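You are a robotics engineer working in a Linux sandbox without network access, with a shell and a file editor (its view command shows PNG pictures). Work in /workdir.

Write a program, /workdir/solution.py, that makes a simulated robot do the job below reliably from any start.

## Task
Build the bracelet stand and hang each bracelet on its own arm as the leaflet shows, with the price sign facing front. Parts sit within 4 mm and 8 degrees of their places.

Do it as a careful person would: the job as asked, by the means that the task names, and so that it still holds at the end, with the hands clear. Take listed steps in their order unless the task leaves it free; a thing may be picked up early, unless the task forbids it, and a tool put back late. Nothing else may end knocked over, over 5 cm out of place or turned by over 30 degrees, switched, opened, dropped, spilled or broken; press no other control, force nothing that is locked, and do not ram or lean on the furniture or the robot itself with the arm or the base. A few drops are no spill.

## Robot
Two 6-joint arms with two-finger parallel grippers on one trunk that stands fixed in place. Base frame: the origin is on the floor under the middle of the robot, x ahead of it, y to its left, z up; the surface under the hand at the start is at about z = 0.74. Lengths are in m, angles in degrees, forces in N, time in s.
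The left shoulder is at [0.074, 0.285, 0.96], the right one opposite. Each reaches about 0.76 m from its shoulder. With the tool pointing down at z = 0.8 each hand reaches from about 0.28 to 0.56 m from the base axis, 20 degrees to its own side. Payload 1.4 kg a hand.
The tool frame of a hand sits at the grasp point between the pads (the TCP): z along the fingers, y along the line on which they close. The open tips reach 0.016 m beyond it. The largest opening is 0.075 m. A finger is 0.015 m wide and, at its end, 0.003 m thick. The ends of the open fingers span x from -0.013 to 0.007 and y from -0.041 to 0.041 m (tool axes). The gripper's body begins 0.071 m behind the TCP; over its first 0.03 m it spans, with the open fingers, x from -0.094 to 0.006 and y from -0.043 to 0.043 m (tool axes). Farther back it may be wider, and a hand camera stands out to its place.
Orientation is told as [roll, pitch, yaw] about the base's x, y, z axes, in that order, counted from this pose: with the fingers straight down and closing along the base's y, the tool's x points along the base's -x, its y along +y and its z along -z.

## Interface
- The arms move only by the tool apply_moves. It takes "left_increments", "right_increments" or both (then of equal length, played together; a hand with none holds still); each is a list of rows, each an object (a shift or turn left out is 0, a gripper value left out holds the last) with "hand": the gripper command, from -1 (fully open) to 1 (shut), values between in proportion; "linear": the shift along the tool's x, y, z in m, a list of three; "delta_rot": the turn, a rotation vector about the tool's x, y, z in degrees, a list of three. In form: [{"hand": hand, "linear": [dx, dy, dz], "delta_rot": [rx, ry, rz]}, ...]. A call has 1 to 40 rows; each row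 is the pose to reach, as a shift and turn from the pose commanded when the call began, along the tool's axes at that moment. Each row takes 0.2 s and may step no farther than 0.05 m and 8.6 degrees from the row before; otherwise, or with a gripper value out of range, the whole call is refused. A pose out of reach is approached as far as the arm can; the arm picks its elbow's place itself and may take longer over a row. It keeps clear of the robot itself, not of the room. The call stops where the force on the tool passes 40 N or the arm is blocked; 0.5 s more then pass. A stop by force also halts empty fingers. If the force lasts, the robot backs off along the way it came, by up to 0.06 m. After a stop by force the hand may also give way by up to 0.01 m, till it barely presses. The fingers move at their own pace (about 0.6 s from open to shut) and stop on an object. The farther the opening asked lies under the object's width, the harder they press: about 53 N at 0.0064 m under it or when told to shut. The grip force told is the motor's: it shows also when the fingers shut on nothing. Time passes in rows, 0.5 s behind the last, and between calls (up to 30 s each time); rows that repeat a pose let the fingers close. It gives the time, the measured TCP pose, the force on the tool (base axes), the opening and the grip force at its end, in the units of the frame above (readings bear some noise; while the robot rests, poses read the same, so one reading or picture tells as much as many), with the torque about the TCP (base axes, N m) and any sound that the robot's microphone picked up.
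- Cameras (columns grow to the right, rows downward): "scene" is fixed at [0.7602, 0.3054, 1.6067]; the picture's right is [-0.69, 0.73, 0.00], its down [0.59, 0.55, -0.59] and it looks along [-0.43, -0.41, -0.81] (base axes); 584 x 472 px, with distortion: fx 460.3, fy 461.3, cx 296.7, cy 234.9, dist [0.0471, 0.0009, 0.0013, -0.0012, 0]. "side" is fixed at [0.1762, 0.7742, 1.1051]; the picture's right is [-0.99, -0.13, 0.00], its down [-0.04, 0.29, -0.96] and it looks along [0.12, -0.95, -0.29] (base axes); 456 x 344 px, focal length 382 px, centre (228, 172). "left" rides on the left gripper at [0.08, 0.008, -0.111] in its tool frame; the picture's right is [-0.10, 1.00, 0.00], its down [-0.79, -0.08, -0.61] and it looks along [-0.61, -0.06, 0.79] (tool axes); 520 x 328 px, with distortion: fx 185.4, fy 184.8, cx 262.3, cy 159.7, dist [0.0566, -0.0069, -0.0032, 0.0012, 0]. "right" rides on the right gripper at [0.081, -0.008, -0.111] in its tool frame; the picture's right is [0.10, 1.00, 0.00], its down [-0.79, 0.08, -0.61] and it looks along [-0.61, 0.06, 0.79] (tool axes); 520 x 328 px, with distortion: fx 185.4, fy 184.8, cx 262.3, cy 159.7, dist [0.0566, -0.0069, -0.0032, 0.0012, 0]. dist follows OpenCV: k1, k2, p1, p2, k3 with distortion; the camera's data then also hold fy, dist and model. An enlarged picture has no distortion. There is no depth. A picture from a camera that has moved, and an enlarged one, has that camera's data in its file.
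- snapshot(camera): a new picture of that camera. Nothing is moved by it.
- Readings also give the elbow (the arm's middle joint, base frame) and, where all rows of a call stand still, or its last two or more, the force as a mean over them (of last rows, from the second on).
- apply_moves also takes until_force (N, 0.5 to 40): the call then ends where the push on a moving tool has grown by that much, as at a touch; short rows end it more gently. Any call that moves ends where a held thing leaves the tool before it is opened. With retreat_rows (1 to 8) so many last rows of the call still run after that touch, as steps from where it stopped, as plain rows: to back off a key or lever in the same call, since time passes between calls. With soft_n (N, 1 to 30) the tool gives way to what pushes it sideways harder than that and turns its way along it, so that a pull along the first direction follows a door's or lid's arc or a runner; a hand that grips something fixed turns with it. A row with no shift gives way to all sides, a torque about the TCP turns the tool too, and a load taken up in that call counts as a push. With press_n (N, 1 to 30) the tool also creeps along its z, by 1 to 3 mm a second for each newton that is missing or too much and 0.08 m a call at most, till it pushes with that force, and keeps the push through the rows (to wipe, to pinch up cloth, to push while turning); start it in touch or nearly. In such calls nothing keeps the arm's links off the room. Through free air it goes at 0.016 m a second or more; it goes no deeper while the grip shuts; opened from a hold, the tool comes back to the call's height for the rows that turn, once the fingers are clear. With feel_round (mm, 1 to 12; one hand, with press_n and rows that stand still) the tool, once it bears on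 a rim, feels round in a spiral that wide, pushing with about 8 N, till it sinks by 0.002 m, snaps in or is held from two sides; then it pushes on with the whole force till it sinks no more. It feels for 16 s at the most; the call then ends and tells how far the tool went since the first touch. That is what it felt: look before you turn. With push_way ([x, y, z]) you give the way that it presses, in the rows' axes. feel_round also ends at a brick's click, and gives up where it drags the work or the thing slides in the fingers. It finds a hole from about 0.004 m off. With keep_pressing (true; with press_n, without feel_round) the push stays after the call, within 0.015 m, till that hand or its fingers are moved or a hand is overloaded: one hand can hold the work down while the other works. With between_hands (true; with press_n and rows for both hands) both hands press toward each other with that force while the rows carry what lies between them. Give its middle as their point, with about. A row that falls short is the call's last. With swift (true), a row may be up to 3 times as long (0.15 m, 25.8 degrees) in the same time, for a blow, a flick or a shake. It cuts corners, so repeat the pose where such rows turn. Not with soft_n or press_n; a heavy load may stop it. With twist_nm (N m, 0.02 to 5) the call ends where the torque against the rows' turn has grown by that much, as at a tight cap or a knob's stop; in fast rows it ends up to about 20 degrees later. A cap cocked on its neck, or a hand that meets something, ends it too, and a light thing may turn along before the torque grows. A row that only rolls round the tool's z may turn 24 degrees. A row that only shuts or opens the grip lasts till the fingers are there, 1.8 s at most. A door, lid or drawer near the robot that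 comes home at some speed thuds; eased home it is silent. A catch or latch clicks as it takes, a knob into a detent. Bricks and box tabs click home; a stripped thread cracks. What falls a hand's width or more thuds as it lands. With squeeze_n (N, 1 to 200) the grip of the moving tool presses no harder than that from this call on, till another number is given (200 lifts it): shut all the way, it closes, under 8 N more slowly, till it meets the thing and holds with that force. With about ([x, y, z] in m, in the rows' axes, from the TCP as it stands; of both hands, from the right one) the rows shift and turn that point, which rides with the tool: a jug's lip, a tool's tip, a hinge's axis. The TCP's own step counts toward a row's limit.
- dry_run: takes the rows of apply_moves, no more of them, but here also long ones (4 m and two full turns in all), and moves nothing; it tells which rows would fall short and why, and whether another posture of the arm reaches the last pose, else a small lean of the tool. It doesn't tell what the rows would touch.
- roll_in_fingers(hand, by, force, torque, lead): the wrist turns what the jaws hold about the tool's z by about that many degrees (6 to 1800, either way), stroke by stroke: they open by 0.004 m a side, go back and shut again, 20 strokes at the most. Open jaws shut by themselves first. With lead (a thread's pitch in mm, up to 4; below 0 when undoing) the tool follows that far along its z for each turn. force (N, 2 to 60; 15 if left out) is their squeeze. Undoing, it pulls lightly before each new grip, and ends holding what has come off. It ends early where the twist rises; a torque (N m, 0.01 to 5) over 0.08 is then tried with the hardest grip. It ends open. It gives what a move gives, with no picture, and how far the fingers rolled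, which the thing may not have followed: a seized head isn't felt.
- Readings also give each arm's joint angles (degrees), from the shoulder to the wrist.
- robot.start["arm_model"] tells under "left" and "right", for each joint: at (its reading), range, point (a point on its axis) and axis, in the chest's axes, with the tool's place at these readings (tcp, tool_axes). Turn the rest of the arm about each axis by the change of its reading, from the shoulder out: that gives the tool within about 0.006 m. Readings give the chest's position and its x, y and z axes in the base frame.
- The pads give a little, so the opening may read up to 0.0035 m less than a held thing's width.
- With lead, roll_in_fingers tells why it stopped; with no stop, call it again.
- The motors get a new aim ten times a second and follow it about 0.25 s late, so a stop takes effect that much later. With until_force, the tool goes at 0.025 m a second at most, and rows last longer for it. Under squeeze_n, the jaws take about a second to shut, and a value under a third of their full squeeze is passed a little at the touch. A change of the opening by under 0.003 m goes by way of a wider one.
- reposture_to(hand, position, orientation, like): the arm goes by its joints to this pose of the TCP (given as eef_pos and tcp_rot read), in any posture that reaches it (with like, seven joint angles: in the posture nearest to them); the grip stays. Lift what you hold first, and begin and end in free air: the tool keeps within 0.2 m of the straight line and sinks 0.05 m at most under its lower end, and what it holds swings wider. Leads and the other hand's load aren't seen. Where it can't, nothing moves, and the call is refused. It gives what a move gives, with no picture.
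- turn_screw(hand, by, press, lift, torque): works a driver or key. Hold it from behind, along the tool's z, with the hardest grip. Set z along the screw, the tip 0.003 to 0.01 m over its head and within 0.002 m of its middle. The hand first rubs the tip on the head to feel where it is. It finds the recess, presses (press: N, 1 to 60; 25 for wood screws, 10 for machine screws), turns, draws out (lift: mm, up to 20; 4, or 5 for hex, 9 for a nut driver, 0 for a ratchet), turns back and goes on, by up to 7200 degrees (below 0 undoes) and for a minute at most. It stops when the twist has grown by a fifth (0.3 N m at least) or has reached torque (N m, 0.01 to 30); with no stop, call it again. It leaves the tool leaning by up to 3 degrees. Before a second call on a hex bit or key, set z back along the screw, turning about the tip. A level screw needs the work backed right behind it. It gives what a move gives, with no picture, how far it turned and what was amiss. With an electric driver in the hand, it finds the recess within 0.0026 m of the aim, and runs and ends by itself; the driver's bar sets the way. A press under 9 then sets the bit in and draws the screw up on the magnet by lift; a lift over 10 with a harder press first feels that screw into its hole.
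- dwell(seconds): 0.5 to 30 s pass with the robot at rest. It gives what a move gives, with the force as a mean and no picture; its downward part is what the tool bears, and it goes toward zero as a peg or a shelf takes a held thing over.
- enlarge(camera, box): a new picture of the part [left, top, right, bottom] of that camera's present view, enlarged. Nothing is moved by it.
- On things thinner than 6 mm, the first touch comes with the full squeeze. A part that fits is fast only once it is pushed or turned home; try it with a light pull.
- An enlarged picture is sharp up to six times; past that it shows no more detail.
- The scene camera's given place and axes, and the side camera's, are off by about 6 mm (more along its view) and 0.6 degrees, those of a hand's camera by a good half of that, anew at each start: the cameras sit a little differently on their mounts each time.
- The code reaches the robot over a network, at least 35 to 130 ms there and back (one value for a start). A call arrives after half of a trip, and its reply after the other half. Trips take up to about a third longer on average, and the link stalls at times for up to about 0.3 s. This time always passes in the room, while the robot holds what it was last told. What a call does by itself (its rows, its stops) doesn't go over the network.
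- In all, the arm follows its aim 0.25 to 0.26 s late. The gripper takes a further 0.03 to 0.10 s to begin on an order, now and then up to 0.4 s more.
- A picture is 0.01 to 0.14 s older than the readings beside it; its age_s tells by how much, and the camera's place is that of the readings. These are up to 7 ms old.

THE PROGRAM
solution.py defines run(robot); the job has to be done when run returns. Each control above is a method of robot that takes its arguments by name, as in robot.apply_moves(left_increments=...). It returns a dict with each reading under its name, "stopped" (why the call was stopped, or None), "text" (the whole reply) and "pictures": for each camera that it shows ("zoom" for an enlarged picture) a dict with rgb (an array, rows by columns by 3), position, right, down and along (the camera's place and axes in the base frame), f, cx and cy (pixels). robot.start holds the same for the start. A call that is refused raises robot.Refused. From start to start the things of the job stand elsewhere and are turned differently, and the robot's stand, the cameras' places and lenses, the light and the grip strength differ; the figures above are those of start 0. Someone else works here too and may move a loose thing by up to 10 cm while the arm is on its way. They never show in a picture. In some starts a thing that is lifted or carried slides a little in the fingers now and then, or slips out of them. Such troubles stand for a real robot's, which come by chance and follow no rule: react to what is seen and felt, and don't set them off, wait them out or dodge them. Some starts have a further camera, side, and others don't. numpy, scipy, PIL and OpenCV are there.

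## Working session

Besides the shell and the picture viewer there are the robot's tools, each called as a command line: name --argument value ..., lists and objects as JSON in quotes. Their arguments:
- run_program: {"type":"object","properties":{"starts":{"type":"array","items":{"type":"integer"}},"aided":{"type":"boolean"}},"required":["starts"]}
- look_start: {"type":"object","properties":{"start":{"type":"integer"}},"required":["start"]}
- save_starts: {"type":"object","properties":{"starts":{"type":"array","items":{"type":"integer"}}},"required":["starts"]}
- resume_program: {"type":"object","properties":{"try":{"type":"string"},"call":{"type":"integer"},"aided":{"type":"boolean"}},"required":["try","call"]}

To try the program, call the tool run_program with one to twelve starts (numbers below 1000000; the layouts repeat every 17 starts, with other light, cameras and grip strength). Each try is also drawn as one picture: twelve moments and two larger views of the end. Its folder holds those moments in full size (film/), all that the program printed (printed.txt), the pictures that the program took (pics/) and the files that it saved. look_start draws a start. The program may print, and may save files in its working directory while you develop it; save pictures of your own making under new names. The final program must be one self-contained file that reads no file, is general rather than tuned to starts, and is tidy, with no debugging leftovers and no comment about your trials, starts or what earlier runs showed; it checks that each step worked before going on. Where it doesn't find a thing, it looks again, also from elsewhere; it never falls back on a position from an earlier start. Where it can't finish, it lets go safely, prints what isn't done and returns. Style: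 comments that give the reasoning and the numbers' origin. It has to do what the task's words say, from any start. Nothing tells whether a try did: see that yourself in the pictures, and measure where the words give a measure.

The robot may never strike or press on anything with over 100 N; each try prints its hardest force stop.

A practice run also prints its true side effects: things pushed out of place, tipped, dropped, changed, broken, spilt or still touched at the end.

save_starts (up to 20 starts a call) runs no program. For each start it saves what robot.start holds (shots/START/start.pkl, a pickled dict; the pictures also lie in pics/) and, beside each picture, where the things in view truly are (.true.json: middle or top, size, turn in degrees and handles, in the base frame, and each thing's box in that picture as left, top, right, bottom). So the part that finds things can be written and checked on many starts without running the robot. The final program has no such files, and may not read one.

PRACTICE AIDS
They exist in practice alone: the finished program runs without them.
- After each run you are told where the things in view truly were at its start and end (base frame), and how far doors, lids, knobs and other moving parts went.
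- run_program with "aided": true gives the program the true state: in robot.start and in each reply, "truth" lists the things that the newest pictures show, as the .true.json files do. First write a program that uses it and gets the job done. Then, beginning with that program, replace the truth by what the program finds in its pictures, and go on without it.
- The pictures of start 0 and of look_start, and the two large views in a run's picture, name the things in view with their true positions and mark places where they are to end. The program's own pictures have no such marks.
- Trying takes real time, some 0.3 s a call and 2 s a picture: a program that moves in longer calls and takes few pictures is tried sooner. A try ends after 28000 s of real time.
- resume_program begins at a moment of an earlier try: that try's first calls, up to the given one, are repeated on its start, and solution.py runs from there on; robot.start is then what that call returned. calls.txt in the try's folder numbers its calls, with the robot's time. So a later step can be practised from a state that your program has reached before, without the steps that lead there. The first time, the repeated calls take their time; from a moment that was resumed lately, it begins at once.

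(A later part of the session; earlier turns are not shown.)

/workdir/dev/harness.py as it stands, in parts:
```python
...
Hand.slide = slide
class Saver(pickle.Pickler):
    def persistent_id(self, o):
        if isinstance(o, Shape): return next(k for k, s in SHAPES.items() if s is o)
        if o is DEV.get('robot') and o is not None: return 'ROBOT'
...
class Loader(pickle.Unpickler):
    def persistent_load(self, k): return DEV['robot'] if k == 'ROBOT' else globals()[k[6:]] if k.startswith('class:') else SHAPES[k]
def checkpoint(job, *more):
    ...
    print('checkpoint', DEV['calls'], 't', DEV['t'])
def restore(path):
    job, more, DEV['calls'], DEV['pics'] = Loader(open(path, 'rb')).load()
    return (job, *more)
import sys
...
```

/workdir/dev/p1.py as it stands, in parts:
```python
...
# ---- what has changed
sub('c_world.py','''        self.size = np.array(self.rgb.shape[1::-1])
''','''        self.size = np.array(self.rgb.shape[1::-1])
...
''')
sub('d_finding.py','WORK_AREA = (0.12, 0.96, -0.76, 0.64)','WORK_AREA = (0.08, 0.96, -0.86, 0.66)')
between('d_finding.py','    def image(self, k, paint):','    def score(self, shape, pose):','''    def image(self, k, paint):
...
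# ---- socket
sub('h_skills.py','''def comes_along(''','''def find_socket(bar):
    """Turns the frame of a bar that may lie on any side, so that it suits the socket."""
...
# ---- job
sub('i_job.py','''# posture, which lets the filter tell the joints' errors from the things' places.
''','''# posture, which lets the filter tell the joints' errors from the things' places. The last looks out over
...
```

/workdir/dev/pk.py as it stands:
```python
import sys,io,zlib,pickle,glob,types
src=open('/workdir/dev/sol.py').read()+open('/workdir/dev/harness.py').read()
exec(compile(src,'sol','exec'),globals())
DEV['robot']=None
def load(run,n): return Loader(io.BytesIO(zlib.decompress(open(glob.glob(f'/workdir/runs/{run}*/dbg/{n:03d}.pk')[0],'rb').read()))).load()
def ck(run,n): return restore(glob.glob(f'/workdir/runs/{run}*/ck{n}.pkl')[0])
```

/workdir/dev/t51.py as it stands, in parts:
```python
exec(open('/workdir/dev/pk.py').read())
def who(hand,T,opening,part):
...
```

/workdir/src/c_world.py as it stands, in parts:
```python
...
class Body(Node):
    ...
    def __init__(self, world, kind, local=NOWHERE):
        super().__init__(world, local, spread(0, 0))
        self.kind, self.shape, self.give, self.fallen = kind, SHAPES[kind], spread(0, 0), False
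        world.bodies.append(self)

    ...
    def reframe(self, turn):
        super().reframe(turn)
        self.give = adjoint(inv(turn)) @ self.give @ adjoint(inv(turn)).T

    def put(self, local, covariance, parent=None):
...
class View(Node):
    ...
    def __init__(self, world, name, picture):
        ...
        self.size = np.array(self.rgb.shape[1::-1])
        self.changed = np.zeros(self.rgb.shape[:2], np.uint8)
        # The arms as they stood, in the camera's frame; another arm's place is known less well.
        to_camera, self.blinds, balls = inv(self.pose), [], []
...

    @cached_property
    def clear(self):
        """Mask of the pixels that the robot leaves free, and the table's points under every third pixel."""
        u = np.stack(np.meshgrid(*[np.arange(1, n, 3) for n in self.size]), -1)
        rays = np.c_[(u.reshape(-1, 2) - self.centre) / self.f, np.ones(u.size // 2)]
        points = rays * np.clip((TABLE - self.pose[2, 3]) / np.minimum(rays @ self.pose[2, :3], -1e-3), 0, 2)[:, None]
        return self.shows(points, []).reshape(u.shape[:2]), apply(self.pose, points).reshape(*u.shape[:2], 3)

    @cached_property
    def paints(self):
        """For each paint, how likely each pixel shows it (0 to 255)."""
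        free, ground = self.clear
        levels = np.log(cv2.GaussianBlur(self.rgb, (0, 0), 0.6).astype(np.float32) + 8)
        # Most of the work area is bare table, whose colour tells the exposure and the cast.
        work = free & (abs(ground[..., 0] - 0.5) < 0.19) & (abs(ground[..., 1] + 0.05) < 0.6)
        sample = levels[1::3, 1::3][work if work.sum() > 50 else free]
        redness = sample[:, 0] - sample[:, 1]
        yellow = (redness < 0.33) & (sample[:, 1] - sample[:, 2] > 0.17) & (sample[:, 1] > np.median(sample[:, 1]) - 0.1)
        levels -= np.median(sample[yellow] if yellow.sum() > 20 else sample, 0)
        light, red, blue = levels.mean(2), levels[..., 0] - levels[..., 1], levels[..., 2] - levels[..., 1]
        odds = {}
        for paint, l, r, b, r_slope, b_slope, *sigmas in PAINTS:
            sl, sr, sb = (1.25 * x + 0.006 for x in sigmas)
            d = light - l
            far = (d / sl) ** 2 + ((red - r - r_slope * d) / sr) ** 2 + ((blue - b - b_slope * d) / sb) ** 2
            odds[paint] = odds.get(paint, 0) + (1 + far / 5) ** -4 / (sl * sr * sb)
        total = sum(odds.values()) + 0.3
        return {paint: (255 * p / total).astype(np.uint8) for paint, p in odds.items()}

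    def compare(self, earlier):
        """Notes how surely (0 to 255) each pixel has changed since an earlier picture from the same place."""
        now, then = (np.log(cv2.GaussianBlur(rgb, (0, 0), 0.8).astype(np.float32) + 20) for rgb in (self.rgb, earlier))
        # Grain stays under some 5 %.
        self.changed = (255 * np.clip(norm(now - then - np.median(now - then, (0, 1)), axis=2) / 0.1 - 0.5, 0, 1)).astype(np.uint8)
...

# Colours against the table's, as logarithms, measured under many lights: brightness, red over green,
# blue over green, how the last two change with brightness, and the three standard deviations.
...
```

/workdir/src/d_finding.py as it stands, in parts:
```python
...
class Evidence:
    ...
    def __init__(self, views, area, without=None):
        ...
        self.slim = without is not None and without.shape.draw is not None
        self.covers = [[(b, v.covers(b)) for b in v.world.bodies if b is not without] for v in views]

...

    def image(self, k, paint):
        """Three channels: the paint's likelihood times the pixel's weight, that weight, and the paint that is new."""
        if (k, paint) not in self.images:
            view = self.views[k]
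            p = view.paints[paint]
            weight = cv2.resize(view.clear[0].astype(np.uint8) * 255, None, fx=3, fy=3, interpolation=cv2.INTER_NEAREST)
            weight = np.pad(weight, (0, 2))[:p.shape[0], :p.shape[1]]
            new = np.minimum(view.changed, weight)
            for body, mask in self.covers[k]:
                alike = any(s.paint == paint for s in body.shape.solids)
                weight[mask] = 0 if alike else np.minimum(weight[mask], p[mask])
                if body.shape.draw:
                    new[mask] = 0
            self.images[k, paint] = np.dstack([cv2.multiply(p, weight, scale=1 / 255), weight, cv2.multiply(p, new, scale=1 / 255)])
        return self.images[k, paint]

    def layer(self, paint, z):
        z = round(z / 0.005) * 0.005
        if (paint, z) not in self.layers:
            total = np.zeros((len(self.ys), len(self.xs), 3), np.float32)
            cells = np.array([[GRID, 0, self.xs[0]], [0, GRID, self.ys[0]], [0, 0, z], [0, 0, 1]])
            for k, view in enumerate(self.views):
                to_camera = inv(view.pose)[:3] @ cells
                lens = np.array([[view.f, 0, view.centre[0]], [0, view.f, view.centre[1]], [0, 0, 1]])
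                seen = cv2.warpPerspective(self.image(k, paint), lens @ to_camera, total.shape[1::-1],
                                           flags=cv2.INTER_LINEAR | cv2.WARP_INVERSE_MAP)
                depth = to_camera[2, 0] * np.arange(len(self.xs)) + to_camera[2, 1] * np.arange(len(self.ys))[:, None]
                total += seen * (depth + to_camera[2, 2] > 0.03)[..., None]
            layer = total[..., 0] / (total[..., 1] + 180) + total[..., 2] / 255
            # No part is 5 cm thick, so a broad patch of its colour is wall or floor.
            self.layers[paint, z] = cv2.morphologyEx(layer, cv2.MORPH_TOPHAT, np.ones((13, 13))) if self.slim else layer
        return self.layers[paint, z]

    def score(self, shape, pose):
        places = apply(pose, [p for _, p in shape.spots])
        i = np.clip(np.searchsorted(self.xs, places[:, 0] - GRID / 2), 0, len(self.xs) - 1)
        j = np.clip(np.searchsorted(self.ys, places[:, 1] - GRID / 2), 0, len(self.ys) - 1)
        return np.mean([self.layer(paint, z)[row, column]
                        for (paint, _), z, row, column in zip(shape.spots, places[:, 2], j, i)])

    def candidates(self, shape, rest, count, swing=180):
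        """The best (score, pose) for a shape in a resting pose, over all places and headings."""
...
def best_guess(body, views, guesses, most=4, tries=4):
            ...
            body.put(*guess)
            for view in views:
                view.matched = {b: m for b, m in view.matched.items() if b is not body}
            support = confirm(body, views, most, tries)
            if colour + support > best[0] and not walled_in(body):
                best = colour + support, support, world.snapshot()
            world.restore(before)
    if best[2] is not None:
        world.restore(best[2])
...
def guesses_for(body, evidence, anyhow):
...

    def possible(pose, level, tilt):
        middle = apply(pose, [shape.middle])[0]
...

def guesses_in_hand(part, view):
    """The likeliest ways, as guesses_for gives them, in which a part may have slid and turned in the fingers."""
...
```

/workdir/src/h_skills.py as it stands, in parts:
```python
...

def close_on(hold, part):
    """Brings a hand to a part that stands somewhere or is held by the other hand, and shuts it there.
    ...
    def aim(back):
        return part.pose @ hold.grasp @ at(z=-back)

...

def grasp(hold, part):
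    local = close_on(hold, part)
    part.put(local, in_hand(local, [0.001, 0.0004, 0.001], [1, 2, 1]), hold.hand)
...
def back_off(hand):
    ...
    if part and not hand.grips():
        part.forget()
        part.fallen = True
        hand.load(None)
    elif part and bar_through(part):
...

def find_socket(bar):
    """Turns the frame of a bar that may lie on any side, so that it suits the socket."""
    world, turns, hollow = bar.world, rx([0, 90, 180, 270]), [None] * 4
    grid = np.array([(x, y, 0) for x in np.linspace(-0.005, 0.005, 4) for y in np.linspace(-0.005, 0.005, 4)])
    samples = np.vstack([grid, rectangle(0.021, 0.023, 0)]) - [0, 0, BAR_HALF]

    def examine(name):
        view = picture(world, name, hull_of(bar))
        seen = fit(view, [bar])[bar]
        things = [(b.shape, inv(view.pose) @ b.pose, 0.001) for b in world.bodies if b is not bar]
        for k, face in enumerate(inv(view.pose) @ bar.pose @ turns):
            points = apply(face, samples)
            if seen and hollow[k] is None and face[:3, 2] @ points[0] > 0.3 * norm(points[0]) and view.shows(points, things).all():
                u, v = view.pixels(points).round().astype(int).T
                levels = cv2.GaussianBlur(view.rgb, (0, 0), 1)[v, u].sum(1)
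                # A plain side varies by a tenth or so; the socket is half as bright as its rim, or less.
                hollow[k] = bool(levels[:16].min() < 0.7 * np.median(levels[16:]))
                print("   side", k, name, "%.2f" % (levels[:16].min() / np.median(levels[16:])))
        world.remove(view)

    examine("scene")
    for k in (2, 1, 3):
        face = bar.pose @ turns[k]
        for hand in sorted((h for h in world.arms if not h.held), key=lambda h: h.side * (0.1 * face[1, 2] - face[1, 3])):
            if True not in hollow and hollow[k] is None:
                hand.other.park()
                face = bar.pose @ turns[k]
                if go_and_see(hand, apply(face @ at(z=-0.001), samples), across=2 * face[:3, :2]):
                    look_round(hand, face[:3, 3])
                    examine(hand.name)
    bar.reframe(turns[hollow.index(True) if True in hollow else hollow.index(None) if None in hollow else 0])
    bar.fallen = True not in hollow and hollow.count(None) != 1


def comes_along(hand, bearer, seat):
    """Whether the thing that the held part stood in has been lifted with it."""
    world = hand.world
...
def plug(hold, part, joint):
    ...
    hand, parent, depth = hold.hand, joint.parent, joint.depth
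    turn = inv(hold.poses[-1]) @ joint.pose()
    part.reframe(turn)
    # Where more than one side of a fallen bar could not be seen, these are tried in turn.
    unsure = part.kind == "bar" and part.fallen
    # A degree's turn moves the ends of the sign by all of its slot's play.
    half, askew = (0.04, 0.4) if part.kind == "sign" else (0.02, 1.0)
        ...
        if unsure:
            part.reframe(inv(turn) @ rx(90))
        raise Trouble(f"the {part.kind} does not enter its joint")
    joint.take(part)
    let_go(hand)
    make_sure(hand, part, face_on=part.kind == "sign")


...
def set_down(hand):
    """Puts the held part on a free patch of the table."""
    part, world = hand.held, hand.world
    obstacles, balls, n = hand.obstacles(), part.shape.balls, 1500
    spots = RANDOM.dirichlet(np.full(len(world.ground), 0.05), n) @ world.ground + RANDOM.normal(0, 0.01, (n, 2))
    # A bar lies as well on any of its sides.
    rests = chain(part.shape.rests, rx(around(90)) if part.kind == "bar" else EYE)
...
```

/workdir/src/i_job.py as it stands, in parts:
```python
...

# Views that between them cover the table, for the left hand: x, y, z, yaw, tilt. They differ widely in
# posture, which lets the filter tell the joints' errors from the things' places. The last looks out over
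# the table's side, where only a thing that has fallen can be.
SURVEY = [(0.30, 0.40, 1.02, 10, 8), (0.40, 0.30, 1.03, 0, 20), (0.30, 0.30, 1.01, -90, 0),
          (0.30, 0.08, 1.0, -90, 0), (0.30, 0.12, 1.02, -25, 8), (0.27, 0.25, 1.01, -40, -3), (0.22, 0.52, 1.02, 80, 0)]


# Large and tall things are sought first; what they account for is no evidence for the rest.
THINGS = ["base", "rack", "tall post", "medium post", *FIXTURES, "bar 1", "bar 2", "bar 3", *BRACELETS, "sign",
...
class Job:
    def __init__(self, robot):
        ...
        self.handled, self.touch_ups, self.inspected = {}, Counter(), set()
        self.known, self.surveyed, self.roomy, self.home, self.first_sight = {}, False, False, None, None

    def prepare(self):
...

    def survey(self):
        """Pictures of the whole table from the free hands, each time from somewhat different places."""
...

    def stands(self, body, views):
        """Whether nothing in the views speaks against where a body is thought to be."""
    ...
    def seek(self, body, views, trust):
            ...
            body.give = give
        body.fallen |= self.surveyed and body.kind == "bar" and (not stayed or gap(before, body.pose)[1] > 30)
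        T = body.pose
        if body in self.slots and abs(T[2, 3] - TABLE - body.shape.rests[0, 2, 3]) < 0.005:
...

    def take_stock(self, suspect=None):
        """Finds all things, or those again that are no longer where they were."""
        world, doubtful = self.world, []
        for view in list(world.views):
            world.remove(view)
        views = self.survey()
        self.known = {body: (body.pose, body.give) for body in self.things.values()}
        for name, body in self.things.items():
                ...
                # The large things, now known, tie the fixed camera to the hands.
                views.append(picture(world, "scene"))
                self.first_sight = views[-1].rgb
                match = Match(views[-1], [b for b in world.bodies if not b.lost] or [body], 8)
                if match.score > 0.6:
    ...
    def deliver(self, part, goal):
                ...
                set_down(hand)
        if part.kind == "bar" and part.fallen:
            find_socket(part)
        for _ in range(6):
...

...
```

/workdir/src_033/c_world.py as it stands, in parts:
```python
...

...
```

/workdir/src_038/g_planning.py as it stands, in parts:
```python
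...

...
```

```bash
cd /workdir; cp -r src src_039; cat dev/ed.py; cat > /tmp/e1.py <<'EOF'
import sys; sys.path.insert(0,'/workdir/dev')
from ed import *
# ---- bodies: socket memory
sub('c_world.py','''        self.kind, self.shape, self.give, self.fallen = kind, SHAPES[kind], spread(0, 0), False
''','''        self.kind, self.shape, self.give = kind, SHAPES[kind], spread(0, 0)
        # Of a bar: the turns of its frame that may have the socket underneath.
        self.sockets = EYE[None]
''')
sub('c_world.py','''        self.give = adjoint(inv(turn)) @ self.give @ adjoint(inv(turn)).T
''','''        self.give, self.sockets = adjoint(inv(turn)) @ self.give @ adjoint(inv(turn)).T, inv(turn) @ self.sockets
''')
# ---- views: comparison
sub('c_world.py','''        self.changed = np.zeros(self.rgb.shape[:2], np.uint8)
''','''        self.lens = np.array([[self.f, 0, self.centre[0]], [0, self.f, self.centre[1]], [0, 0, 1]])
        # An earlier view from the same place, if there is one; in that view, layout has the bodies' poses then.
        self.earlier, self.layout = None, {}
''')
between('c_world.py','''    @cached_property
    def clear(self):''','''    @cached_property
    def paints(self):''','''    @cached_property
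    def ground(self):
        """The points of the table's plane under every third pixel, in the camera's frame."""
        u = np.stack(np.meshgrid(*[np.arange(1, n + 3, 3) for n in self.size]), -1)
        rays = np.dstack([np.minimum(u, self.size - 5).clip(4) - self.centre, np.full(u.shape[:2], self.f)]) / self.f
        return rays * np.clip((TABLE - self.pose[2, 3]) / np.minimum(rays @ self.pose[2, :3], -1e-3), 0, 2)[..., None]

    @cached_property
    def clear(self):
        """Mask of the pixels that the robot leaves free."""
        free = self.shows(self.ground.reshape(-1, 3), []).reshape(self.ground.shape[:2])
        return free.repeat(3, 0).repeat(3, 1)[:self.size[1], :self.size[0]]

''')
sub('c_world.py','''        free, ground = self.clear
        levels = np.log(cv2.GaussianBlur(self.rgb, (0, 0), 0.6).astype(np.float32) + 8)
''','''        levels = np.log(cv2.GaussianBlur(self.rgb, (0, 0), 0.6).astype(np.float32) + 8)
        free = self.clear[1::3, 1::3]
        ground = apply(self.pose, self.ground[:free.shape[0], :free.shape[1]])
''')
between('c_world.py','''    def compare(self, earlier):''','''# Colours against the table's''','''    @cached_property
    def changes(self):
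        """How surely (0 to 255) each pixel has changed since the earlier view, and a mask of where that tells."""
        then = self.earlier
        # With the two pictures laid over each other by the table's plane, what stands on it is a pixel or two off.
        planes = [view.lens @ (inv(view.pose) @ at(z=TABLE))[:3, [0, 1, 3]] for view in (self, then)]
        valid = then.clear.copy()
        for body in then.layout:
            if self.moved(body):
                valid &= ~then.covers(body.shape, then.layout[body])
        old = cv2.warpPerspective(np.dstack([then.rgb, valid]), planes[0] @ np.linalg.inv(planes[1]), self.size)
        valid = self.clear & (cv2.erode(old[..., 3], np.ones((7, 7))) > 0)
        now, old = (np.log(cv2.GaussianBlur(rgb, (0, 0), 0.8).astype(np.float32) + 20) for rgb in (self.rgb, old[..., :3]))
        now -= np.median((now - old)[valid], 0) if valid.any() else 0
        beyond = now - np.clip(now, cv2.erode(old, np.ones((5, 5))), cv2.dilate(old, np.ones((5, 5))))
        # Grain stays under some 3 %.
        return (255 * np.clip(norm(beyond, axis=2) / 0.06 - 0.5, 0, 1)).astype(np.uint8), valid

    def moved(self, body):
        """Whether a body is known to have moved since the earlier view."""
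        distance, angle = gap(self.earlier.pose @ self.earlier.layout[body], body.pose)
        return distance + np.radians(angle) * body.shape.radius > 0.008

    def covers(self, shape, T):
        """Mask of the pixels that a shape covers, a little widened; its pose is in the camera's frame."""
        mask = np.zeros(self.rgb.shape[:2], np.uint8)
        for corners in (apply(T, piece) for solid in shape.solids for piece in solid.pieces):
            if corners[:, 2].min() > 0.02:
                cv2.fillConvexPoly(mask, cv2.convexHull(self.pixels(corners).round().astype(np.int32)), 1)
        return cv2.dilate(mask, np.ones((5, 5), np.uint8)) > 0


''')
# ---- evidence
sub('d_finding.py','''[[(b, v.covers(b)) for b in v.world.bodies if b is not without] for v in views]''','''[[(b, v.covers(b.shape, inv(v.pose) @ b.pose)) for b in v.world.bodies if b is not without]
                       for v in views]''')
between('d_finding.py','''    def image(self, k, paint):''','''    def candidates(self, shape''','''    def image(self, k, paint):
        """Four channels: the paint's likelihood, and the same where it is new, each weighted; and the two weights."""
        if (k, paint) not in self.images:
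            view = self.views[k]
            p = view.paints[paint]
            changed, valid = view.changes if view.earlier else (p, 0 * view.clear)
            weights = np.uint8(255 * np.dstack([view.clear, valid]))
            for body, mask in self.covers[k]:
                alike = any(s.paint == paint for s in body.shape.solids)
                weights[mask, 0] = 0 if alike else np.minimum(weights[mask, 0], p[mask])
                if view.earlier and view.moved(body):
                    weights[mask, 1] = 0
            odds = np.dstack([p, cv2.multiply(p, changed, scale=1 / 255)])
            self.images[k, paint] = np.dstack([cv2.multiply(odds, weights, scale=1 / 255), weights])
        return self.images[k, paint]

    def layer(self, paint, z):
        z = round(z / 0.005) * 0.005
        if (paint, z) not in self.layers:
            total = np.zeros((len(self.ys), len(self.xs), 4), np.float32)
            cells = np.array([[GRID, 0, self.xs[0]], [0, GRID, self.ys[0]], [0, 0, z], [0, 0, 1]])
            for k, view in enumerate(self.views):
                to_camera = inv(view.pose)[:3] @ cells
                seen = cv2.warpPerspective(self.image(k, paint), view.lens @ to_camera, total.shape[1::-1],
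                                           flags=cv2.INTER_LINEAR | cv2.WARP_INVERSE_MAP)
                depth = to_camera[2, 0] * np.arange(len(self.xs)) + to_camera[2, 1] * np.arange(len(self.ys))[:, None]
                total += seen * (depth + to_camera[2, 2] > 0.03)[..., None]
            layer = (total[..., :2] / (total[..., 2:] + 180)).sum(2)
            # No part is 5 cm thick, so a broad patch of its colour is wall or floor.
            self.layers[paint, z] = cv2.morphologyEx(layer, cv2.MORPH_TOPHAT, np.ones((13, 13))) if self.slim else layer
        return self.layers[paint, z]

    def score(self, shape, poses):
        x, y, z = np.moveaxis(apply(poses, [p for _, p in shape.spots]), -1, 0)
        i = np.clip(np.searchsorted(self.xs, x - GRID / 2), 0, len(self.xs) - 1)
        j = np.clip(np.searchsorted(self.ys, y - GRID / 2), 0, len(self.ys) - 1)
        paints, levels, values = np.array([paint for paint, _ in shape.spots]), np.round(z / 0.005), 0 * z
        for paint in set(paints):
            for level in np.unique(levels[..., paints == paint]):
                these = (levels == level) & (paints == paint)
                values[these] = self.layer(paint, level * 0.005)[j[these], i[these]]
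        return values.mean(-1)

    def tumbled(self, shape, place, props):
        """The best (score, pose) near a place for a shape that leans or lies on some props, by sampling."""
        lying = at(*-apply(shape.rests[-1], [shape.middle])[0]) @ shape.rests[-1]
        # Each row: the place of the middle, the heading and the slope.
        best = np.c_[np.tile(place, (30, 1)), around(12), np.zeros(30)]
        for size in np.geomspace(1, 0.1, 8):
            rows = best.repeat(40, 0) + size * RANDOM.normal(0, [0.025, 0.025, 0.015, 20, 25], (1200, 5))
            poses = at(*rows[:, :3].T) @ rz(rows[:, 3]) @ ry(rows[:, 4]) @ lying
            # The balls stand some 3 mm out from the part, which must touch something and sink into nothing.
            touch = abs(clearance(apply(poses, shape.balls[:, :3]), shape.balls[:, 3], props) + 0.003)
            index = np.flatnonzero(touch <= max(0.003 + 0.012 * size, np.sort(touch)[30]))
            scores = self.score(shape, poses[index])
            index = index[np.argsort(-scores)[:30]]
            best = rows[index]
        return scores.max(), poses[index[0]]

''')
between('d_finding.py','''    def possible(pose, level, tilt):''','''def guesses_in_hand''','''    def possible(pose, level=None):
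        middle = apply(pose, [shape.middle])[0]
        on_slab = any(b.shape.distance(apply(inv(b.pose), [[*middle[:2], TABLE + 0.01]])) < 0 for b in slabs)
        # The leaflet's pictures and the wall behind it are full of look-alikes.
        behind = any(x > -0.005 and abs(y) < (0.21 if anyhow else 0.3) for b in others if b.kind == "leaflet" and not b.lost
                     for x, y, _ in apply(inv(b.pose), [middle]))
        return (level is None or (level > TABLE) == on_slab) and (
            shape.draw is None or (anyhow or middle[0] > 0.17) and middle[0] < 0.8 and not behind and evidence.sees(middle) + anyhow > 1)

    for level in (TABLE, TABLE + 0.025)[:1 + anyhow]:
        for rest in shape.rests[:None if anyhow else 1]:
            found = (c for c in evidence.candidates(shape, at(z=level) @ rest, 80) if possible(c[1], level))
            for score, pose in islice(found, {"base": 1, "rack": 3}.get(kind, 8)):
                middle = apply(pose, [shape.middle])[0]
                # Colours alone tell neither an end from the other nor the turn of so slim a thing as a post.
                upright = kind in POSTS and abs(pose[2, 2]) > 0.9
                for yaw in (0, 30, 60) if upright else (0, 180) if kind in ("base", "rack") else (0,):
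                    turned = at(*middle) @ rz(yaw) @ at(*-middle) @ pose
                    covariance = resting(turned, 0.003 + shape.radius / 16, 12 if upright else 4)
                    if kind in BRACELETS:
                        covariance += spread(0.0007, [2, 6, 0])
                    # The rack's ends are told apart by what stands in it.
                    filled = sum(max(evidence.score(SHAPES[part], turned @ seat) for seat in RACK_SEATS[part])
                                 for part in ("tall post", "medium post")) if kind == "rack" else 0
                    guesses.append((score + filled / 2, turned, covariance, None))
    # What has fallen may also lean on something.
    places, props = [], [(b.shape, b.pose) for b in others]
    for _, pose, _, parent in sorted(guesses, key=lambda g: -g[0]) if anyhow and shape.draw else ():
        place = apply(pose, [shape.middle])[0]
        if parent is None and len(places) < 4 and all(norm(place - p) > 0.04 for p in places):
            places.append(place)
            score, pose = evidence.tumbled(shape, place, props)
            if possible(pose):
                about = adjoint(at(*shape.middle))
                guesses.append((score - 0.08, pose, about @ spread(0.005, 8) @ about.T, None))
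    return sorted(guesses, key=lambda g: -g[0])[:16]


''')
# ---- socket
sub('h_skills.py','''        part.forget()
        part.fallen = True
''','''        part.forget()
''')
between('h_skills.py','''def find_socket(bar):''','''def comes_along''','''def find_socket(bar):
    """Narrows down the side on which a bar that has fallen has its socket, and turns its frame to suit."""
    world = bar.world
    grid = np.array([(x, y, 0) for x in np.linspace(-0.005, 0.005, 4) for y in np.linspace(-0.005, 0.005, 4)])
    samples = np.vstack([grid, rectangle(0.021, 0.023, 0)]) - [0, 0, BAR_HALF]

    def examine(name):
        view = picture(world, name, hull_of(bar))
        seen = fit(view, [bar])[bar]
        things = [(b.shape, inv(view.pose) @ b.pose, 0.001) for b in world.bodies if b is not bar]
        for side in bar.sockets if seen else ():
            face = inv(view.pose) @ bar.pose @ side
            points = apply(face, samples)
            if len(bar.sockets) > 1 and face[:3, 2] @ points[0] > 0.3 * norm(points[0]) and view.shows(points, things).all():
                u, v = view.pixels(points).round().astype(int).T
                levels = cv2.GaussianBlur(view.rgb, (0, 0), 1)[v, u].sum(1)
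                # A plain side varies by a tenth or so; the socket is half as bright as its rim, or less.
                hollow = levels[:16].min() < 0.7 * np.median(levels[16:])
                bar.sockets = bar.sockets[(gap(bar.sockets, side)[1] < 45) == hollow]
                print("   side", name, "%.2f" % (levels[:16].min() / np.median(levels[16:])), len(bar.sockets))
        world.remove(view)

    examine("scene")
    for side in sorted(bar.sockets, key=lambda side: (bar.pose @ side)[2, 2]):
        face = bar.pose @ side @ at(z=-0.001)
        for hand in sorted((h for h in world.arms if not h.held), key=lambda h: h.side * (0.1 * face[1, 2] - face[1, 3])):
            if len(bar.sockets) > 1 and (gap(bar.sockets, side)[1] < 45).any() and face[2, 2] < 0.7:
                if not hand.other.held:
                    hand.other.park()
                if go_and_see(hand, apply(face, samples), across=2 * face[:3, :2]):
                    look_round(hand, face[:3, 3], bar)
                    examine(hand.name)
    bar.reframe(bar.sockets[0])


''')
sub('h_skills.py','''    unsure = part.kind == "bar" and part.fallen
''','''    unsure = len(part.sockets) > 1
''')
sub('h_skills.py','''            part.reframe(inv(turn) @ rx(90))
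''','''            part.sockets = part.sockets[1:]
            part.reframe(part.sockets[0])
''')
sub('h_skills.py','''    turn = inv(hold.poses[-1]) @ joint.pose()
    part.reframe(turn)
''','''    part.reframe(inv(hold.poses[-1]) @ joint.pose())
''')
sub('h_skills.py','''    joint.take(part)
    let_go(hand)
''','''    joint.take(part)
    part.sockets = EYE[None]
    let_go(hand)
''')
# ---- job
between('i_job.py','''# Views that between them''','''# Large and tall''','''# Views that between them cover the table, for the left hand: x, y, z, yaw, tilt. They differ widely in
# posture, which lets the filter tell the joints' errors from the things' places.
SURVEY = [(0.30, 0.40, 1.02, 10, 8), (0.40, 0.30, 1.03, 0, 20), (0.30, 0.30, 1.01, -90, 0),
          (0.30, 0.08, 1.0, -90, 0), (0.30, 0.12, 1.02, -25, 8), (0.27, 0.25, 1.01, -40, -3)]

''')
sub('i_job.py','''        self.known, self.surveyed, self.roomy, self.home, self.first_sight = {}, False, False, None, None
''','''        self.known, self.first_views, self.surveyed, self.roomy, self.home = {}, {}, False, False, None
''')
between('i_job.py','''    def survey(self):''','''    def stands(self''','''    def pair(self, view, key):
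        """Keeps a view of the first survey, or pairs a later one with it, which shows what has come to lie there."""
        if not self.surveyed:
            self.first_views[key] = view
        elif key in self.first_views and gap(view.pose, self.first_views[key].pose)[0] < 0.02:
            view.earlier = self.first_views[key]
        return view

    def survey(self, elsewhere):
        """Pictures of the whole table from the free hands, from the same places as at first or from others."""
        views = []
        for hand in self.hands:
            hand.park()
        for hand in (hand for hand in self.hands if not hand.held):
            hand.grip(0.004)
            for k, place in enumerate(SURVEY):
                x, y, z, yaw, tilt = RANDOM.normal(place, elsewhere * np.array([0.02, 0.04, 0, 15, 4]))
                pose = tool(x, y * hand.side, z, yaw * hand.side, tilt)
                if (hand, k) in self.first_views and not elsewhere:
                    pose = self.first_views[hand, k].pose @ inv(self.world.cameras[hand.name].local)
                # A view that the stand is in the way of is raised.
                poses = at(z=np.array([0, 0.015, 0.03, 0.06])) @ pose
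                q = inverse(hand.side, poses)
                for pose in poses[(headroom(q) > 0) & (hand.room(np.nan_to_num(q), hand.obstacles()) > 0.02)][:1]:
                    with suppress(Trouble):
                        hand.travel(pose)
                        views.append(self.pair(self.keep_view(hand), (hand, k)))
            hand.park()
        if self.surveyed:
            views.append(self.pair(picture(self.world, "scene"), "scene"))
        return views + [self.keep_view(hand) for hand in self.hands if hand.held]

''')
sub('i_job.py','''        body.fallen |= self.surveyed and body.kind == "bar" and (not stayed or gap(before, body.pose)[1] > 30)
''','''        if self.surveyed and body.kind == "bar" and not body.parent and (not stayed or gap(before, body.pose)[1] > 30):
            body.sockets = rx([0, 90, 180, 270])
''')
sub('i_job.py','''    def take_stock(self, suspect=None):''','''    def take_stock(self, suspect=None, elsewhere=False):''')
sub('i_job.py','''        for view in list(world.views):
            world.remove(view)
        views = self.survey()
''','''        for view in [view for view in world.views if not view.layout]:
            world.remove(view)
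        views = self.survey(elsewhere)
''')
sub('i_job.py','''                views.append(picture(world, "scene"))
                self.first_sight = views[-1].rgb
''','''                views.append(self.pair(picture(world, "scene"), "scene"))
''')
sub('i_job.py','''        for view in views:
            world.remove(view)
        self.surveyed = True
''','''        for view in views:
            if view in self.first_views.values():
                view.layout = {body: inv(view.pose) @ body.pose for body in world.bodies}
            else:
                world.remove(view)
        self.surveyed = True
''')
sub('i_job.py','''        if part.kind == "bar" and part.fallen:
            find_socket(part)
        for _ in range(6):
''','''        for _ in range(6):
            if len(part.sockets) > 1:
                find_socket(part)
''')
sub('i_job.py','''            self.take_stock(trouble.body)
''','''            self.take_stock(trouble.body, failures % 3 == 0)
''')
sub('i_job.py','''if part.parent not in self.hands), None))
''','''if part.parent not in self.hands), None), failures % 3 == 0)
''')
EOF
python /tmp/e1.py; grep -n "fallen\|first_sight\|\.covers(\|\.clear" src/*.py; cat dev/t59.py; sed -n 1,80p dev/fake.py
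```

```text
def sub(path, old, new, count=1):
    path='/workdir/src/'+path; s=open(path).read(); assert old in s, (path, old); open(path,'w').write(s.replace(old,new,count))
def between(path, a, b, new):
    path='/workdir/src/'+path; s=open(path).read(); i=s.index(a); j=s.index(b,i) if b else len(s); open(path,'w').write(s[:i]+new+s[j:])
src/c_world.py:367:        free = self.clear[1::3, 1::3]
src/c_world.py:391:        valid = then.clear.copy()
src/c_world.py:394:                valid &= ~then.covers(body.shape, then.layout[body])
src/c_world.py:396:        valid = self.clear & (cv2.erode(old[..., 3], np.ones((7, 7))) > 0)
src/d_finding.py:17:        self.covers = [[(b, v.covers(b.shape, inv(v.pose) @ b.pose)) for b in v.world.bodies if b is not without]
src/d_finding.py:30:            changed, valid = view.changes if view.earlier else (p, 0 * view.clear)
src/d_finding.py:31:            weights = np.uint8(255 * np.dstack([view.clear, valid]))
src/d_finding.py:198:    # What has fallen may also lean on something.
src/h_skills.py:102:    """Narrows down the side on which a bar that has fallen has its socket, and turns its frame to suit."""
src/h_skills.py:222:    # Where more than one side of a fallen bar could not be seen, these are tried in turn.
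from dbg import *
from feas import layout
import time,sys,io,contextlib
def trial(s):
    job=Job(type('R',(),dict(start=load(s)))); W=job.world; t0=time.time()
    def sv():
        i=0; V=[]
        for h,k,r,p in survey(s):
            for a in W.arms: a.read(r)
            if k in('open','shut'):
                v=View(W,h,p); arm=W.cameras[h].parent; m=Match(v,[Fingertip(arm,1),Fingertip(arm,-1)],6,.8)
                if m.score>.55: m.commit()
                W.remove(v)
            elif k=='view':
                if i%7!=1: V.append(View(W,h,p)); V[-1].attach(None)
                i+=1
        return V
    job.survey=sv; doubt=[]; job.look_closer=lambda b,*a:doubt.append(b.kind)
    pic=dict(load(s)['pictures']['scene']); 
    K=np.array([[pic['f'],0,pic['cx']],[0,pic['fy'],pic['cy']],[0,0,1]]); K2=K.copy(); K2[1,1]=K2[0,0]
    pic['rgb']=cv2.undistort(pic['rgb'],K,np.array(pic['dist']),None,K2)
    sol.picture=lambda w,n:View(w,n,pic)
    with contextlib.redirect_stdout(io.StringIO()): job.take_stock()
    job.things["tall post"].forget(); job.things["tall post"].fallen=True; job.things["bar 1"].forget(); job.things["bar 1"].fallen=True; t0=time.time(); sv0=sv
    def sv2():
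        V=sv0(); V.append(View(W,"scene",pic)); V[-1].compare(np.roll(job.first_sight,0,0)); return V
    job.survey=sv2; job.take_stock()
    b=job.things["bar 2"]; sol.picture=lambda w,n,p=None:View(w,n,pic); sol.go_and_see=lambda *a,**k:False; Hand.park=lambda s:0; find_socket(b); print(b.fallen)
    L=layout(s); fix=L['base'][1]@inv(job.things['base'].pose); out=[]
    for n,b in job.things.items():
        c=[T for k,T in L.values() if k==b.kind]
        if c:
            d,a=gap(chain(np.array(c),b.shape.turns),fix@b.pose); i=np.argmin(d+a/1000)
            if d[i]>.012 or a[i]>8: out.append(f'{n} {d[i]*1e3:.0f}/{a[i]:.0f}')
    print(s,'base %.0f/%.0f'%tuple(np.array(gap(L['base'][1],job.things['base'].pose))*[1e3,1]),out,'doubt',doubt,'%.0fs'%(time.time()-t0),flush=True)
for s in sys.argv[1:]: trial(int(s))
"""Smoke test without the simulator: ideal sight, arms with a friction band."""
import sys,time,os,io,contextlib
import numpy as np, sol
from sol import *
from mont import load
from feas import layout
class Fake:
    class Refused(Exception): pass
    def __init__(self,s):
        self.start=load(s); self.r={k:v for k,v in self.start.items() if k.startswith(('left','right'))}; self.n=0; self.t=0
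    def bind(self,W):
        self.W=W; self.cmd={a.name:a.command.copy() for a in W.arms}; self.q={a.name:a.q.copy() for a in W.arms}
    def dry_run(self,**k): self.dry=getattr(self,'dry',0)+1; return {'text':'every row is in reach'}
    def apply_moves(self,**k):
        (key,rows),=k.items(); n=key.split('_')[0]; a=next(a for a in self.W.arms if a.name==n); self.n+=1; self.t+=.5+.2*len(rows)
        F=Friction(a)
        if a.held: F.trim[12]=a.held.shape.weight
        for r in rows:
            T=self.cmd[n]@from_twist(np.r_[r['linear'],np.radians(r['delta_rot'])]); aim=inverse(a.side,T); q=self.q[n]
            if not np.isnan(aim).any(): self.q[n]=np.clip(q,aim-F.lead(q,np.ones(6))[0],aim-F.lead(q,-np.ones(6))[0])
            if 'hand' in r:
                w=(1-r['hand'])/2*.075; self.r[n+'_grip_width']=w if w>0 else self.width-.0007
        self.cmd[n]=T; P=forward(a.side,self.q[n])
        self.r[n+'_eef_pos']=P[:3,3]; self.r[n+'_tcp_rot']=Rotation.from_matrix((P@inv(DOWN))[:3,:3]).as_euler('xyz',degrees=True)
        return dict(self.r,stopped=None,text='')
def trial(s):
    R=Fake(s); job=Job(R); W=job.world; R.bind(W); W.P*=0; out=[]; t0=time.time()
    sol.look=lambda w,n,b,*a,**k:dict.fromkeys(b,True); sol.shaken=lambda *a:0
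    World.doubt=lambda *a:np.eye(6)*1e-10
    def stock(self,suspect=None):
        for h in self.hands: h.park()
        if self.surveyed: return
        k=0; self.surveyed=True; slots=list(self.slots.values())
        for n,(kind,T) in layout(s).items():
            if kind=='trunk': continue
            if kind=='bar': k+=1; n=f'bar {k}'
            (slots.pop() if kind=='slot' else self.things[n]).local=T
    Job.prepare=lambda self:0
    Job.take_stock=stock
    def close(hold,part): R.width=hold.width; return _close(hold,part)
    sol.close_on=close
    def rec(self,t,f): out.append(f'[{self.undone()[0][0].kind if self.undone() else ""}: {t}]'); _rec(self,t,f)
    Job.recover=rec
    for n in ('drag','take_over','set_down'): setattr(sol,n,lambda *a,n=n:(out.append(n+(str(a[1].round(3)) if n=='drag' else ':'+a[-1].kind if n=='take_over' else '')),ORIG[n](*a)))
    with open(f'/tmp/fake{s}.txt','w') as f, contextlib.redirect_stdout(f):
        for h in job.hands:
            x,y,_=h.pose[:3,3]; h.drive(h.between(h.angles,h.reach(tool(x-.02,y,1.02,0,6)),.02)[1:])
        job.work(); job.leave()
    print(s,' '.join(out),'| undone',len(job.undone()),'calls',R.n,'dry',getattr(R,'dry',0),'t %.0f cpu %.0f'%(R.t,time.time()-t0),flush=True)
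_close,_rec=sol.close_on,Job.recover; ORIG={n:getattr(sol,n) for n in ('drag','take_over','set_down')}
for s in sys.argv[1:]: trial(int(s))
```

```bash
cd /workdir; cat > /tmp/e2.py <<'EOF'
import sys; sys.path.insert(0,'/workdir/dev')
from ed import *
sub('i_job.py','''        for view in [view for view in world.views if not view.layout]:
            world.remove(view)
''','''        self.first_views = {key: view for key, view in self.first_views.items() if view.layout}
        for view in [view for view in world.views if not view.layout]:
            world.remove(view)
''')
sub('c_world.py','np.linalg.inv(planes[1]), self.size)','np.linalg.inv(planes[1]), tuple(self.size))')
p='/workdir/dev/harness.py'; s=open(p).read()
s=s.replace('''        if isinstance(o, Shape): return''','''        if isinstance(o, np.ndarray) and o.dtype == np.uint8 and o.ndim == 3:
            k = 'arr/%x.png' % zlib.crc32(np.ascontiguousarray(o[::7]).tobytes()); os.makedirs('arr', exist_ok=True)
            if not os.path.exists(k): cv2.imwrite(k, o, [cv2.IMWRITE_PNG_COMPRESSION, 1])
            return k
        if isinstance(o, Shape): return''')
s=s.replace('''return DEV['robot'] if k == 'ROBOT' else''','''return cv2.imread(DEV.get('dir', '.') + '/' + k) if k.startswith('arr/') else DEV['robot'] if k == 'ROBOT' else''')
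s=s.replace('''class Saver(''','''View.__getstate__ = lambda self: {k: v for k, v in vars(self).items() if k not in ('paints', 'clear', 'ground', 'changes')}
class Saver(''')
s=s.replace('''def restore(path):
''','''def restore(path):
    DEV['dir'] = os.path.dirname(path)
''')
s+='''
_survey = Job.survey
def survey(self, *a):
    DEV['truths'] = []; views = _survey(self, *a)
    if self.surveyed:
        T = {(t['name'], tuple(np.round(t['centre'], 2))): t for t in DEV['truths']}
        with open(f"sv{DEV['calls']}.pkl", 'wb') as f: Saver(f).dump((self, (views, DEV.get('suspect'), list(T.values())), DEV['calls'], DEV['pics']))
        print('survey dump', DEV['calls'], 'paired', sum(v.earlier is not None for v in views), 'of', len(views))
    return views
Job.survey = survey
_stock = Job.take_stock
def stock(self, suspect=None, *a):
    DEV['suspect'] = suspect; _stock(self, suspect, *a)
Job.take_stock = stock
_call5 = World.call
def call5(self, control, **a):
    r = _call5(self, control, **a); T = r.get('truth')
    if T: DEV.setdefault('truths', []).extend(T['things'] if isinstance(T, dict) else T)
    return r
World.call = call5
'''
open(p,'w').write(s)
p='/workdir/dev/pk.py'; s=open(p).read()
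s=s.replace("def load(run,n): return","def load(run,n):\n    DEV['dir']=glob.glob(f'/workdir/runs/{run}*')[0]\n    return")
open(p,'w').write(s)
for p in ('t39','t59'):
    p=f'/workdir/dev/{p}.py'; s=open(p).read(); s=s.replace('def sv():','def sv(*a):'); open(p,'w').write(s)
p='/workdir/dev/t59.py'; s=open(p).read()
s=s.replace("V[-1].attach(None)\n","V[-1].attach(None); job.pair(V[-1],i)\n").replace(' job.things["tall post"].fallen=True;','').replace(' job.things["bar 1"].fallen=True;','').replace('def sv2():','def sv2(*a):').replace('V[-1].compare(np.roll(job.first_sight,0,0))','job.pair(V[-1],"scene")').replace('print(b.fallen)','print(len(b.sockets))').replace('find_socket(b)','b.sockets=rx([0,90,180,270]); find_socket(b)')
open(p,'w').write(s)
p='/workdir/dev/fake.py'; s=open(p).read(); s=s.replace('def stock(self,suspect=None):','def stock(self,suspect=None,*a):'); open(p,'w').write(s)
EOF
python /tmp/e2.py; python dev/build.py; cd dev; export OMP_NUM_THREADS=1 OPENBLAS_NUM_THREADS=1; (timeout 500 python t59.py 1 2 > /tmp/o1 2>&1 &  timeout 500 python t39.py 3 4 5 > /tmp/o2 2>&1; wait); tail -20 /tmp/o1 /tmp/o2
```

```text
tail: option used in invalid context -- 2
```

```bash
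cat /tmp/o1 /tmp/o2 | cut -c1-200; cat /workdir/dev/t41.py; ls /workdir/runs/039_start126/*.pkl /workdir/runs/039_start120/*.pkl | xargs -n1 basename | tr '\n' ' '; df -h /workdir | tail -1
```

```text
   seek tall post 0.95 [ 629.91 -310.29  746.11] False
   seek bar 0.95 [594.97 281.98 756.44] False
4
1 base 11/0 ['blue 2/11', 'black 2/11', 'green 3/10', 'orange 4/10', 'red 2/11'] doubt [] 5s
   seek tall post 0.92 [ 524.93 -375.41  746.13] False
   seek bar 0.96 [551.51  24.71 756.47] False
4
2 base 12/1 ['pink 2/10', 'blue 2/9', 'black 1/9', 'green 3/9', 'orange 2/10', 'red 2/11'] doubt [] 5s
3 base 3/0 ['pink 1/9', 'black 3/10', 'green 1/11', 'orange 1/10', 'red 3/10'] doubt [] 11s
4 base 12/0 ['pink 2/10', 'black 2/9', 'green 3/9', 'orange 3/9', 'red 3/9'] doubt [] 11s
5 base 10/1 ['pink 1/10', 'blue 2/10', 'black 2/11', 'red 2/11'] doubt [] 11s
from pk import *
job,*m=ck(sys.argv[1],int(sys.argv[2])); part,goal=job.undone()[0]; W=job.world
print(part.kind,part.pose[:3,3]*1e3,part.parent and part.parent.kind, part.pose[:3,:3])
for b in W.bodies: print('  ',b.kind,b.pose[:3,3]*1e3,end='')
print()
obstacles = [(SHAPES["trunk"], EYE)] + [(b.shape, b.pose) for b in W.bodies if b is not part]
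here=Site(part.pose, [(0, 0, 0.015), (0, 0, 0.032)]); there=goal.site(part)
G=part.shape.grasps(int(sys.argv[3]) if len(sys.argv)>3 else 4000)
for h in W.arms:
    for name,s in (('here',[here]),('there',[there]),('both',[here,there])):
        f=best_holds(h,s,*G,obstacles); f0=best_holds(h,s,*G,[])
        print(h.name,name,len(f),['%.1f'%x.cost for x in f[:5]],'free',len(f0),['%.1f'%x.cost for x in f0[:3]], inverse(h.side,f[0].poses[0]@f[0].grasp) if f else '')
ck109.pkl ck168.pkl ck202.pkl ck239.pkl ck268.pkl ck298.pkl ck312.pkl ck340.pkl ck366.pkl ck37.pkl ck392.pkl ck421.pkl ck66.pkl ck80.pkl ck112.pkl ck140.pkl ck164.pkl ck192.pkl ck205.pkl ck229.pkl ck237.pkl ck267.pkl ck37.pkl ck50.pkl ck82.pkl /dev/vda        252G   17G   65G  21% /
```

```bash
cd /workdir; cat > /tmp/e3.py <<'EOF'
import sys; sys.path.insert(0,'/workdir/dev')
from ed import *
sub('g_planning.py','''    return Site(part.pose, [(0, 0, 0.005)] if bar_through(part) else [(0, 0, 0.015), (0, 0, 0.032)])
''','''    # A post that lies loose rolls to suit the pads, so the hand may come at it askew, which gains reach.
    rolls = np.array([0, -15, 15, -30, 30] if part.kind in POSTS and abs(part.pose[2, 2]) < 0.8 else [0])
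    way = [(0, 0, 0.005)] if bar_through(part) else [(0, 0, 0.015), (0, 0, 0.032)]
    return Site(part.pose @ rz(rolls), way, abs(rolls) / 6)
''')
sub('g_planning.py','''    if best is None and slack == 4:
        raise Missing(part, "has no grasp that brings it to its place")
    return [best] if best else plan(part, goal, slack + 2)
''','''    if best or slack < 4:
        return [best] if best else plan(part, goal, slack + 2)
    # At the worst it is taken in any way at all, to be set down where it can be taken better.
    for slack in (4, 6, 9) if here else ():
        holds = [hold for hand in hands for hold in best_holds(hand, [here], grasps, widths, costs, obstacles, slack)]
        if holds:
            return [min(holds, key=lambda hold: hold.cost)]
    if here:
        raise Missing(part, "lies where no hand can take it")
    return []
''')
sub('h_skills.py','''def close_on(hold, part):''','''def close_on(hold, part, askew=EYE):''')
sub('h_skills.py','''        return part.pose @ hold.grasp @ at(z=-back)''','''        return part.pose @ askew @ hold.grasp @ at(z=-back)''')
sub('h_skills.py','''def grasp(hold, part):
    local = close_on(hold, part)''','''def grasp(hold, part, askew=EYE):
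    local = close_on(hold, part, askew)''')
sub('h_skills.py','''    grasp(hold, part)
    start = hand.pose''','''    grasp(hold, part, inv(part.pose) @ hold.poses[0])
    start = hand.pose''')
sub('i_job.py','''            elif len(holds) > 1:
                take_over(holds[1], part)
''','''            elif len(holds) > 1:
                take_over(holds[1], part)
            elif not holds:
                set_down(part.parent)
''')
sub('h_skills.py','''    part, world = hand.held, hand.world
    obstacles, balls, n''','''    part, world = hand.held, hand.world
    with suppress(Trouble):
        check_hold(hand)
    obstacles, balls, n''')
EOF
python /tmp/e3.py; python dev/build.py; cat > dev/t60.py <<'EOF'
from pk import *
import time
for run,n in [a.split(':') for a in sys.argv[1:]]:
    job,*m=ck(run,int(n)); part,goal=job.undone()[0]; W=job.world
    if len(m)>1 and m[1] is not None: part,goal=next(s for s in job.undone() if s[0] is m[1])
    print(run,n,m[:1],part.kind,part.pose[:3,3]*1e3,part.pose[:3,2]*100); t=time.time()
    try:
        H=plan(part,goal); print('   ',[(h.hand.name,round(h.cost,1),len(h.poses)) for h in H],'roll %.0f'%gap(part.pose,H[0].poses[0])[1],'%.0fs'%(time.time()-t))
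        h=H[0]; q=inverse(h.hand.side,h.poses[0]@h.grasp); print('    room',h.hand.room(q[None],scenery(part),h.width+2*PLAY)*1e3,'headroom',headroom(q))
    except Trouble as e: print('   ',e)
EOF
cd dev; export OMP_NUM_THREADS=1 OPENBLAS_NUM_THREADS=1; python t60.py 039_start120:366 039_start126:82 039_start126:267 039_start122:377
```

```text
039_start120 366 ['the cone has no grasp that brings it to its place'] cone [644.6  45.  744. ] [-84.8  11.7  51.7]
    [('left', np.float64(16.0), 1)] roll 0 25s
    room [-5.4] headroom 17.95638560359576
039_start126 82 ['the tall post has no grasp that brings it to its place'] tall post [ 608.4 -222.8  777. ] [ -5.4 -99.9  -0. ]
    [('right', np.float64(7.3), 2)] roll 15 1s
    room [1.7] headroom 10.382181180388923
039_start126 267 [] tall post [ 610.3 -221.5  777.3] [ -5.8 -99.8  -0.1]
    [('right', np.float64(5.9), 2)] roll 15 1s
    room [3.4] headroom 15.085279819380627
039_start122 377 ['the short post has no grasp that brings it to its place'] short post [ 409.1 -360.1  776.7] [37.  92.9 -0.1]
    [('right', np.float64(13.6), 1), ('left', np.float64(1.2), 2)] roll 15 11s
    room [-3.1] headroom 22.36434533347768
```

```bash
cd /workdir; cat > /tmp/e4.py <<'EOF'
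import sys; sys.path.insert(0,'/workdir/dev')
from ed import *
between('g_planning.py','''    # At the worst it is taken''',None,'''    # At the worst it is taken in any way at all, to be set down where it can be taken better.
    # That is no help for the sign, which the fingers cannot get under once it lies flat.
    if any(lasts.values()) and part.kind != "sign":
        if not here:
            return []
        for slack in (4, 6, 9):
            holds = [hold for hand in hands for hold in best_holds(hand, [here], grasps, widths, costs, obstacles, slack)]
            if holds:
                return [min(holds, key=lambda hold: hold.cost)]
    raise Missing(part, "has no grasp that brings it to its place")
''')
sub('g_planning.py','''    A part at the very end of the reach calls for more samples and for slack: a finger may brush the table.
''','''    A part at the very end of the reach calls for more samples and for slack: a finger may brush the table.
    No holds at all mean that the part must be set down and taken anew.
''')
sub('i_job.py','''            if hand.held and failures % 3 == 0:''','''            if hand.held and hand.held.kind != "sign" and failures % 3 == 0:''')
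EOF
python /tmp/e4.py; sed -i 's/(.8 if self.held.kind==.cone. else .45)/(.8 if self.held.kind=="cone" else .55)/' dev/exp13.py; grep -n "RNG.uniform()<" dev/exp13.py; bash dev/mk.sh exp13; cd dev; export OMP_NUM_THREADS=1 OPENBLAS_NUM_THREADS=1; (timeout 500 python fake.py 1 7 > /tmp/o1 2>&1 &  timeout 500 python fake.py 0 2 > /tmp/o2 2>&1; wait); cat /tmp/o1 /tmp/o2
```

```text
51:        if RNG.uniform()<(.8 if self.held.kind=="cone" else .55): DEV['inject']=self
Traceback (most recent call last):
  File "/workdir/dev/fake.py", line 51, in <module>
    for s in sys.argv[1:]: trial(int(s))
                           ~~~~~^^^^^^^^
  File "/workdir/dev/fake.py", line 48, in trial
    job.work(); job.leave()
    ~~~~~~~~^^
  File "/workdir/dev/sol.py", line 2697, in work
    self.deliver(*self.undone()[0])
    ~~~~~~~~~~~~^^^^^^^^^^^^^^^^^^^
  File "/workdir/dev/sol.py", line 2658, in deliver
    pick(holds[0], part)
    ~~~~^^^^^^^^^^^^^^^^
  File "/workdir/dev/sol.py", line 2165, in pick
    grasp(hold, part, inv(part.pose) @ hold.poses[0])
    ~~~~~^^^^^^^^^^^^^^^^^^^^^^^^^^^^^^^^^^^^^^^^^^^^
  File "/workdir/dev/sol.py", line 2086, in grasp
    local = close_on(hold, part, askew)
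TypeError: trial.<locals>.close() takes 2 positional arguments but 3 were given
Traceback (most recent call last):
  File "/workdir/dev/fake.py", line 51, in <module>
    for s in sys.argv[1:]: trial(int(s))
                           ~~~~~^^^^^^^^
  File "/workdir/dev/fake.py", line 48, in trial
    job.work(); job.leave()
    ~~~~~~~~^^
  File "/workdir/dev/sol.py", line 2697, in work
    self.deliver(*self.undone()[0])
    ~~~~~~~~~~~~^^^^^^^^^^^^^^^^^^^
  File "/workdir/dev/sol.py", line 2658, in deliver
    pick(holds[0], part)
    ~~~~^^^^^^^^^^^^^^^^
  File "/workdir/dev/sol.py", line 2165, in pick
    grasp(hold, part, inv(part.pose) @ hold.poses[0])
    ~~~~~^^^^^^^^^^^^^^^^^^^^^^^^^^^^^^^^^^^^^^^^^^^^
  File "/workdir/dev/sol.py", line 2086, in grasp
    local = close_on(hold, part, askew)
TypeError: trial.<locals>.close() takes 2 positional arguments but 3 were given
```

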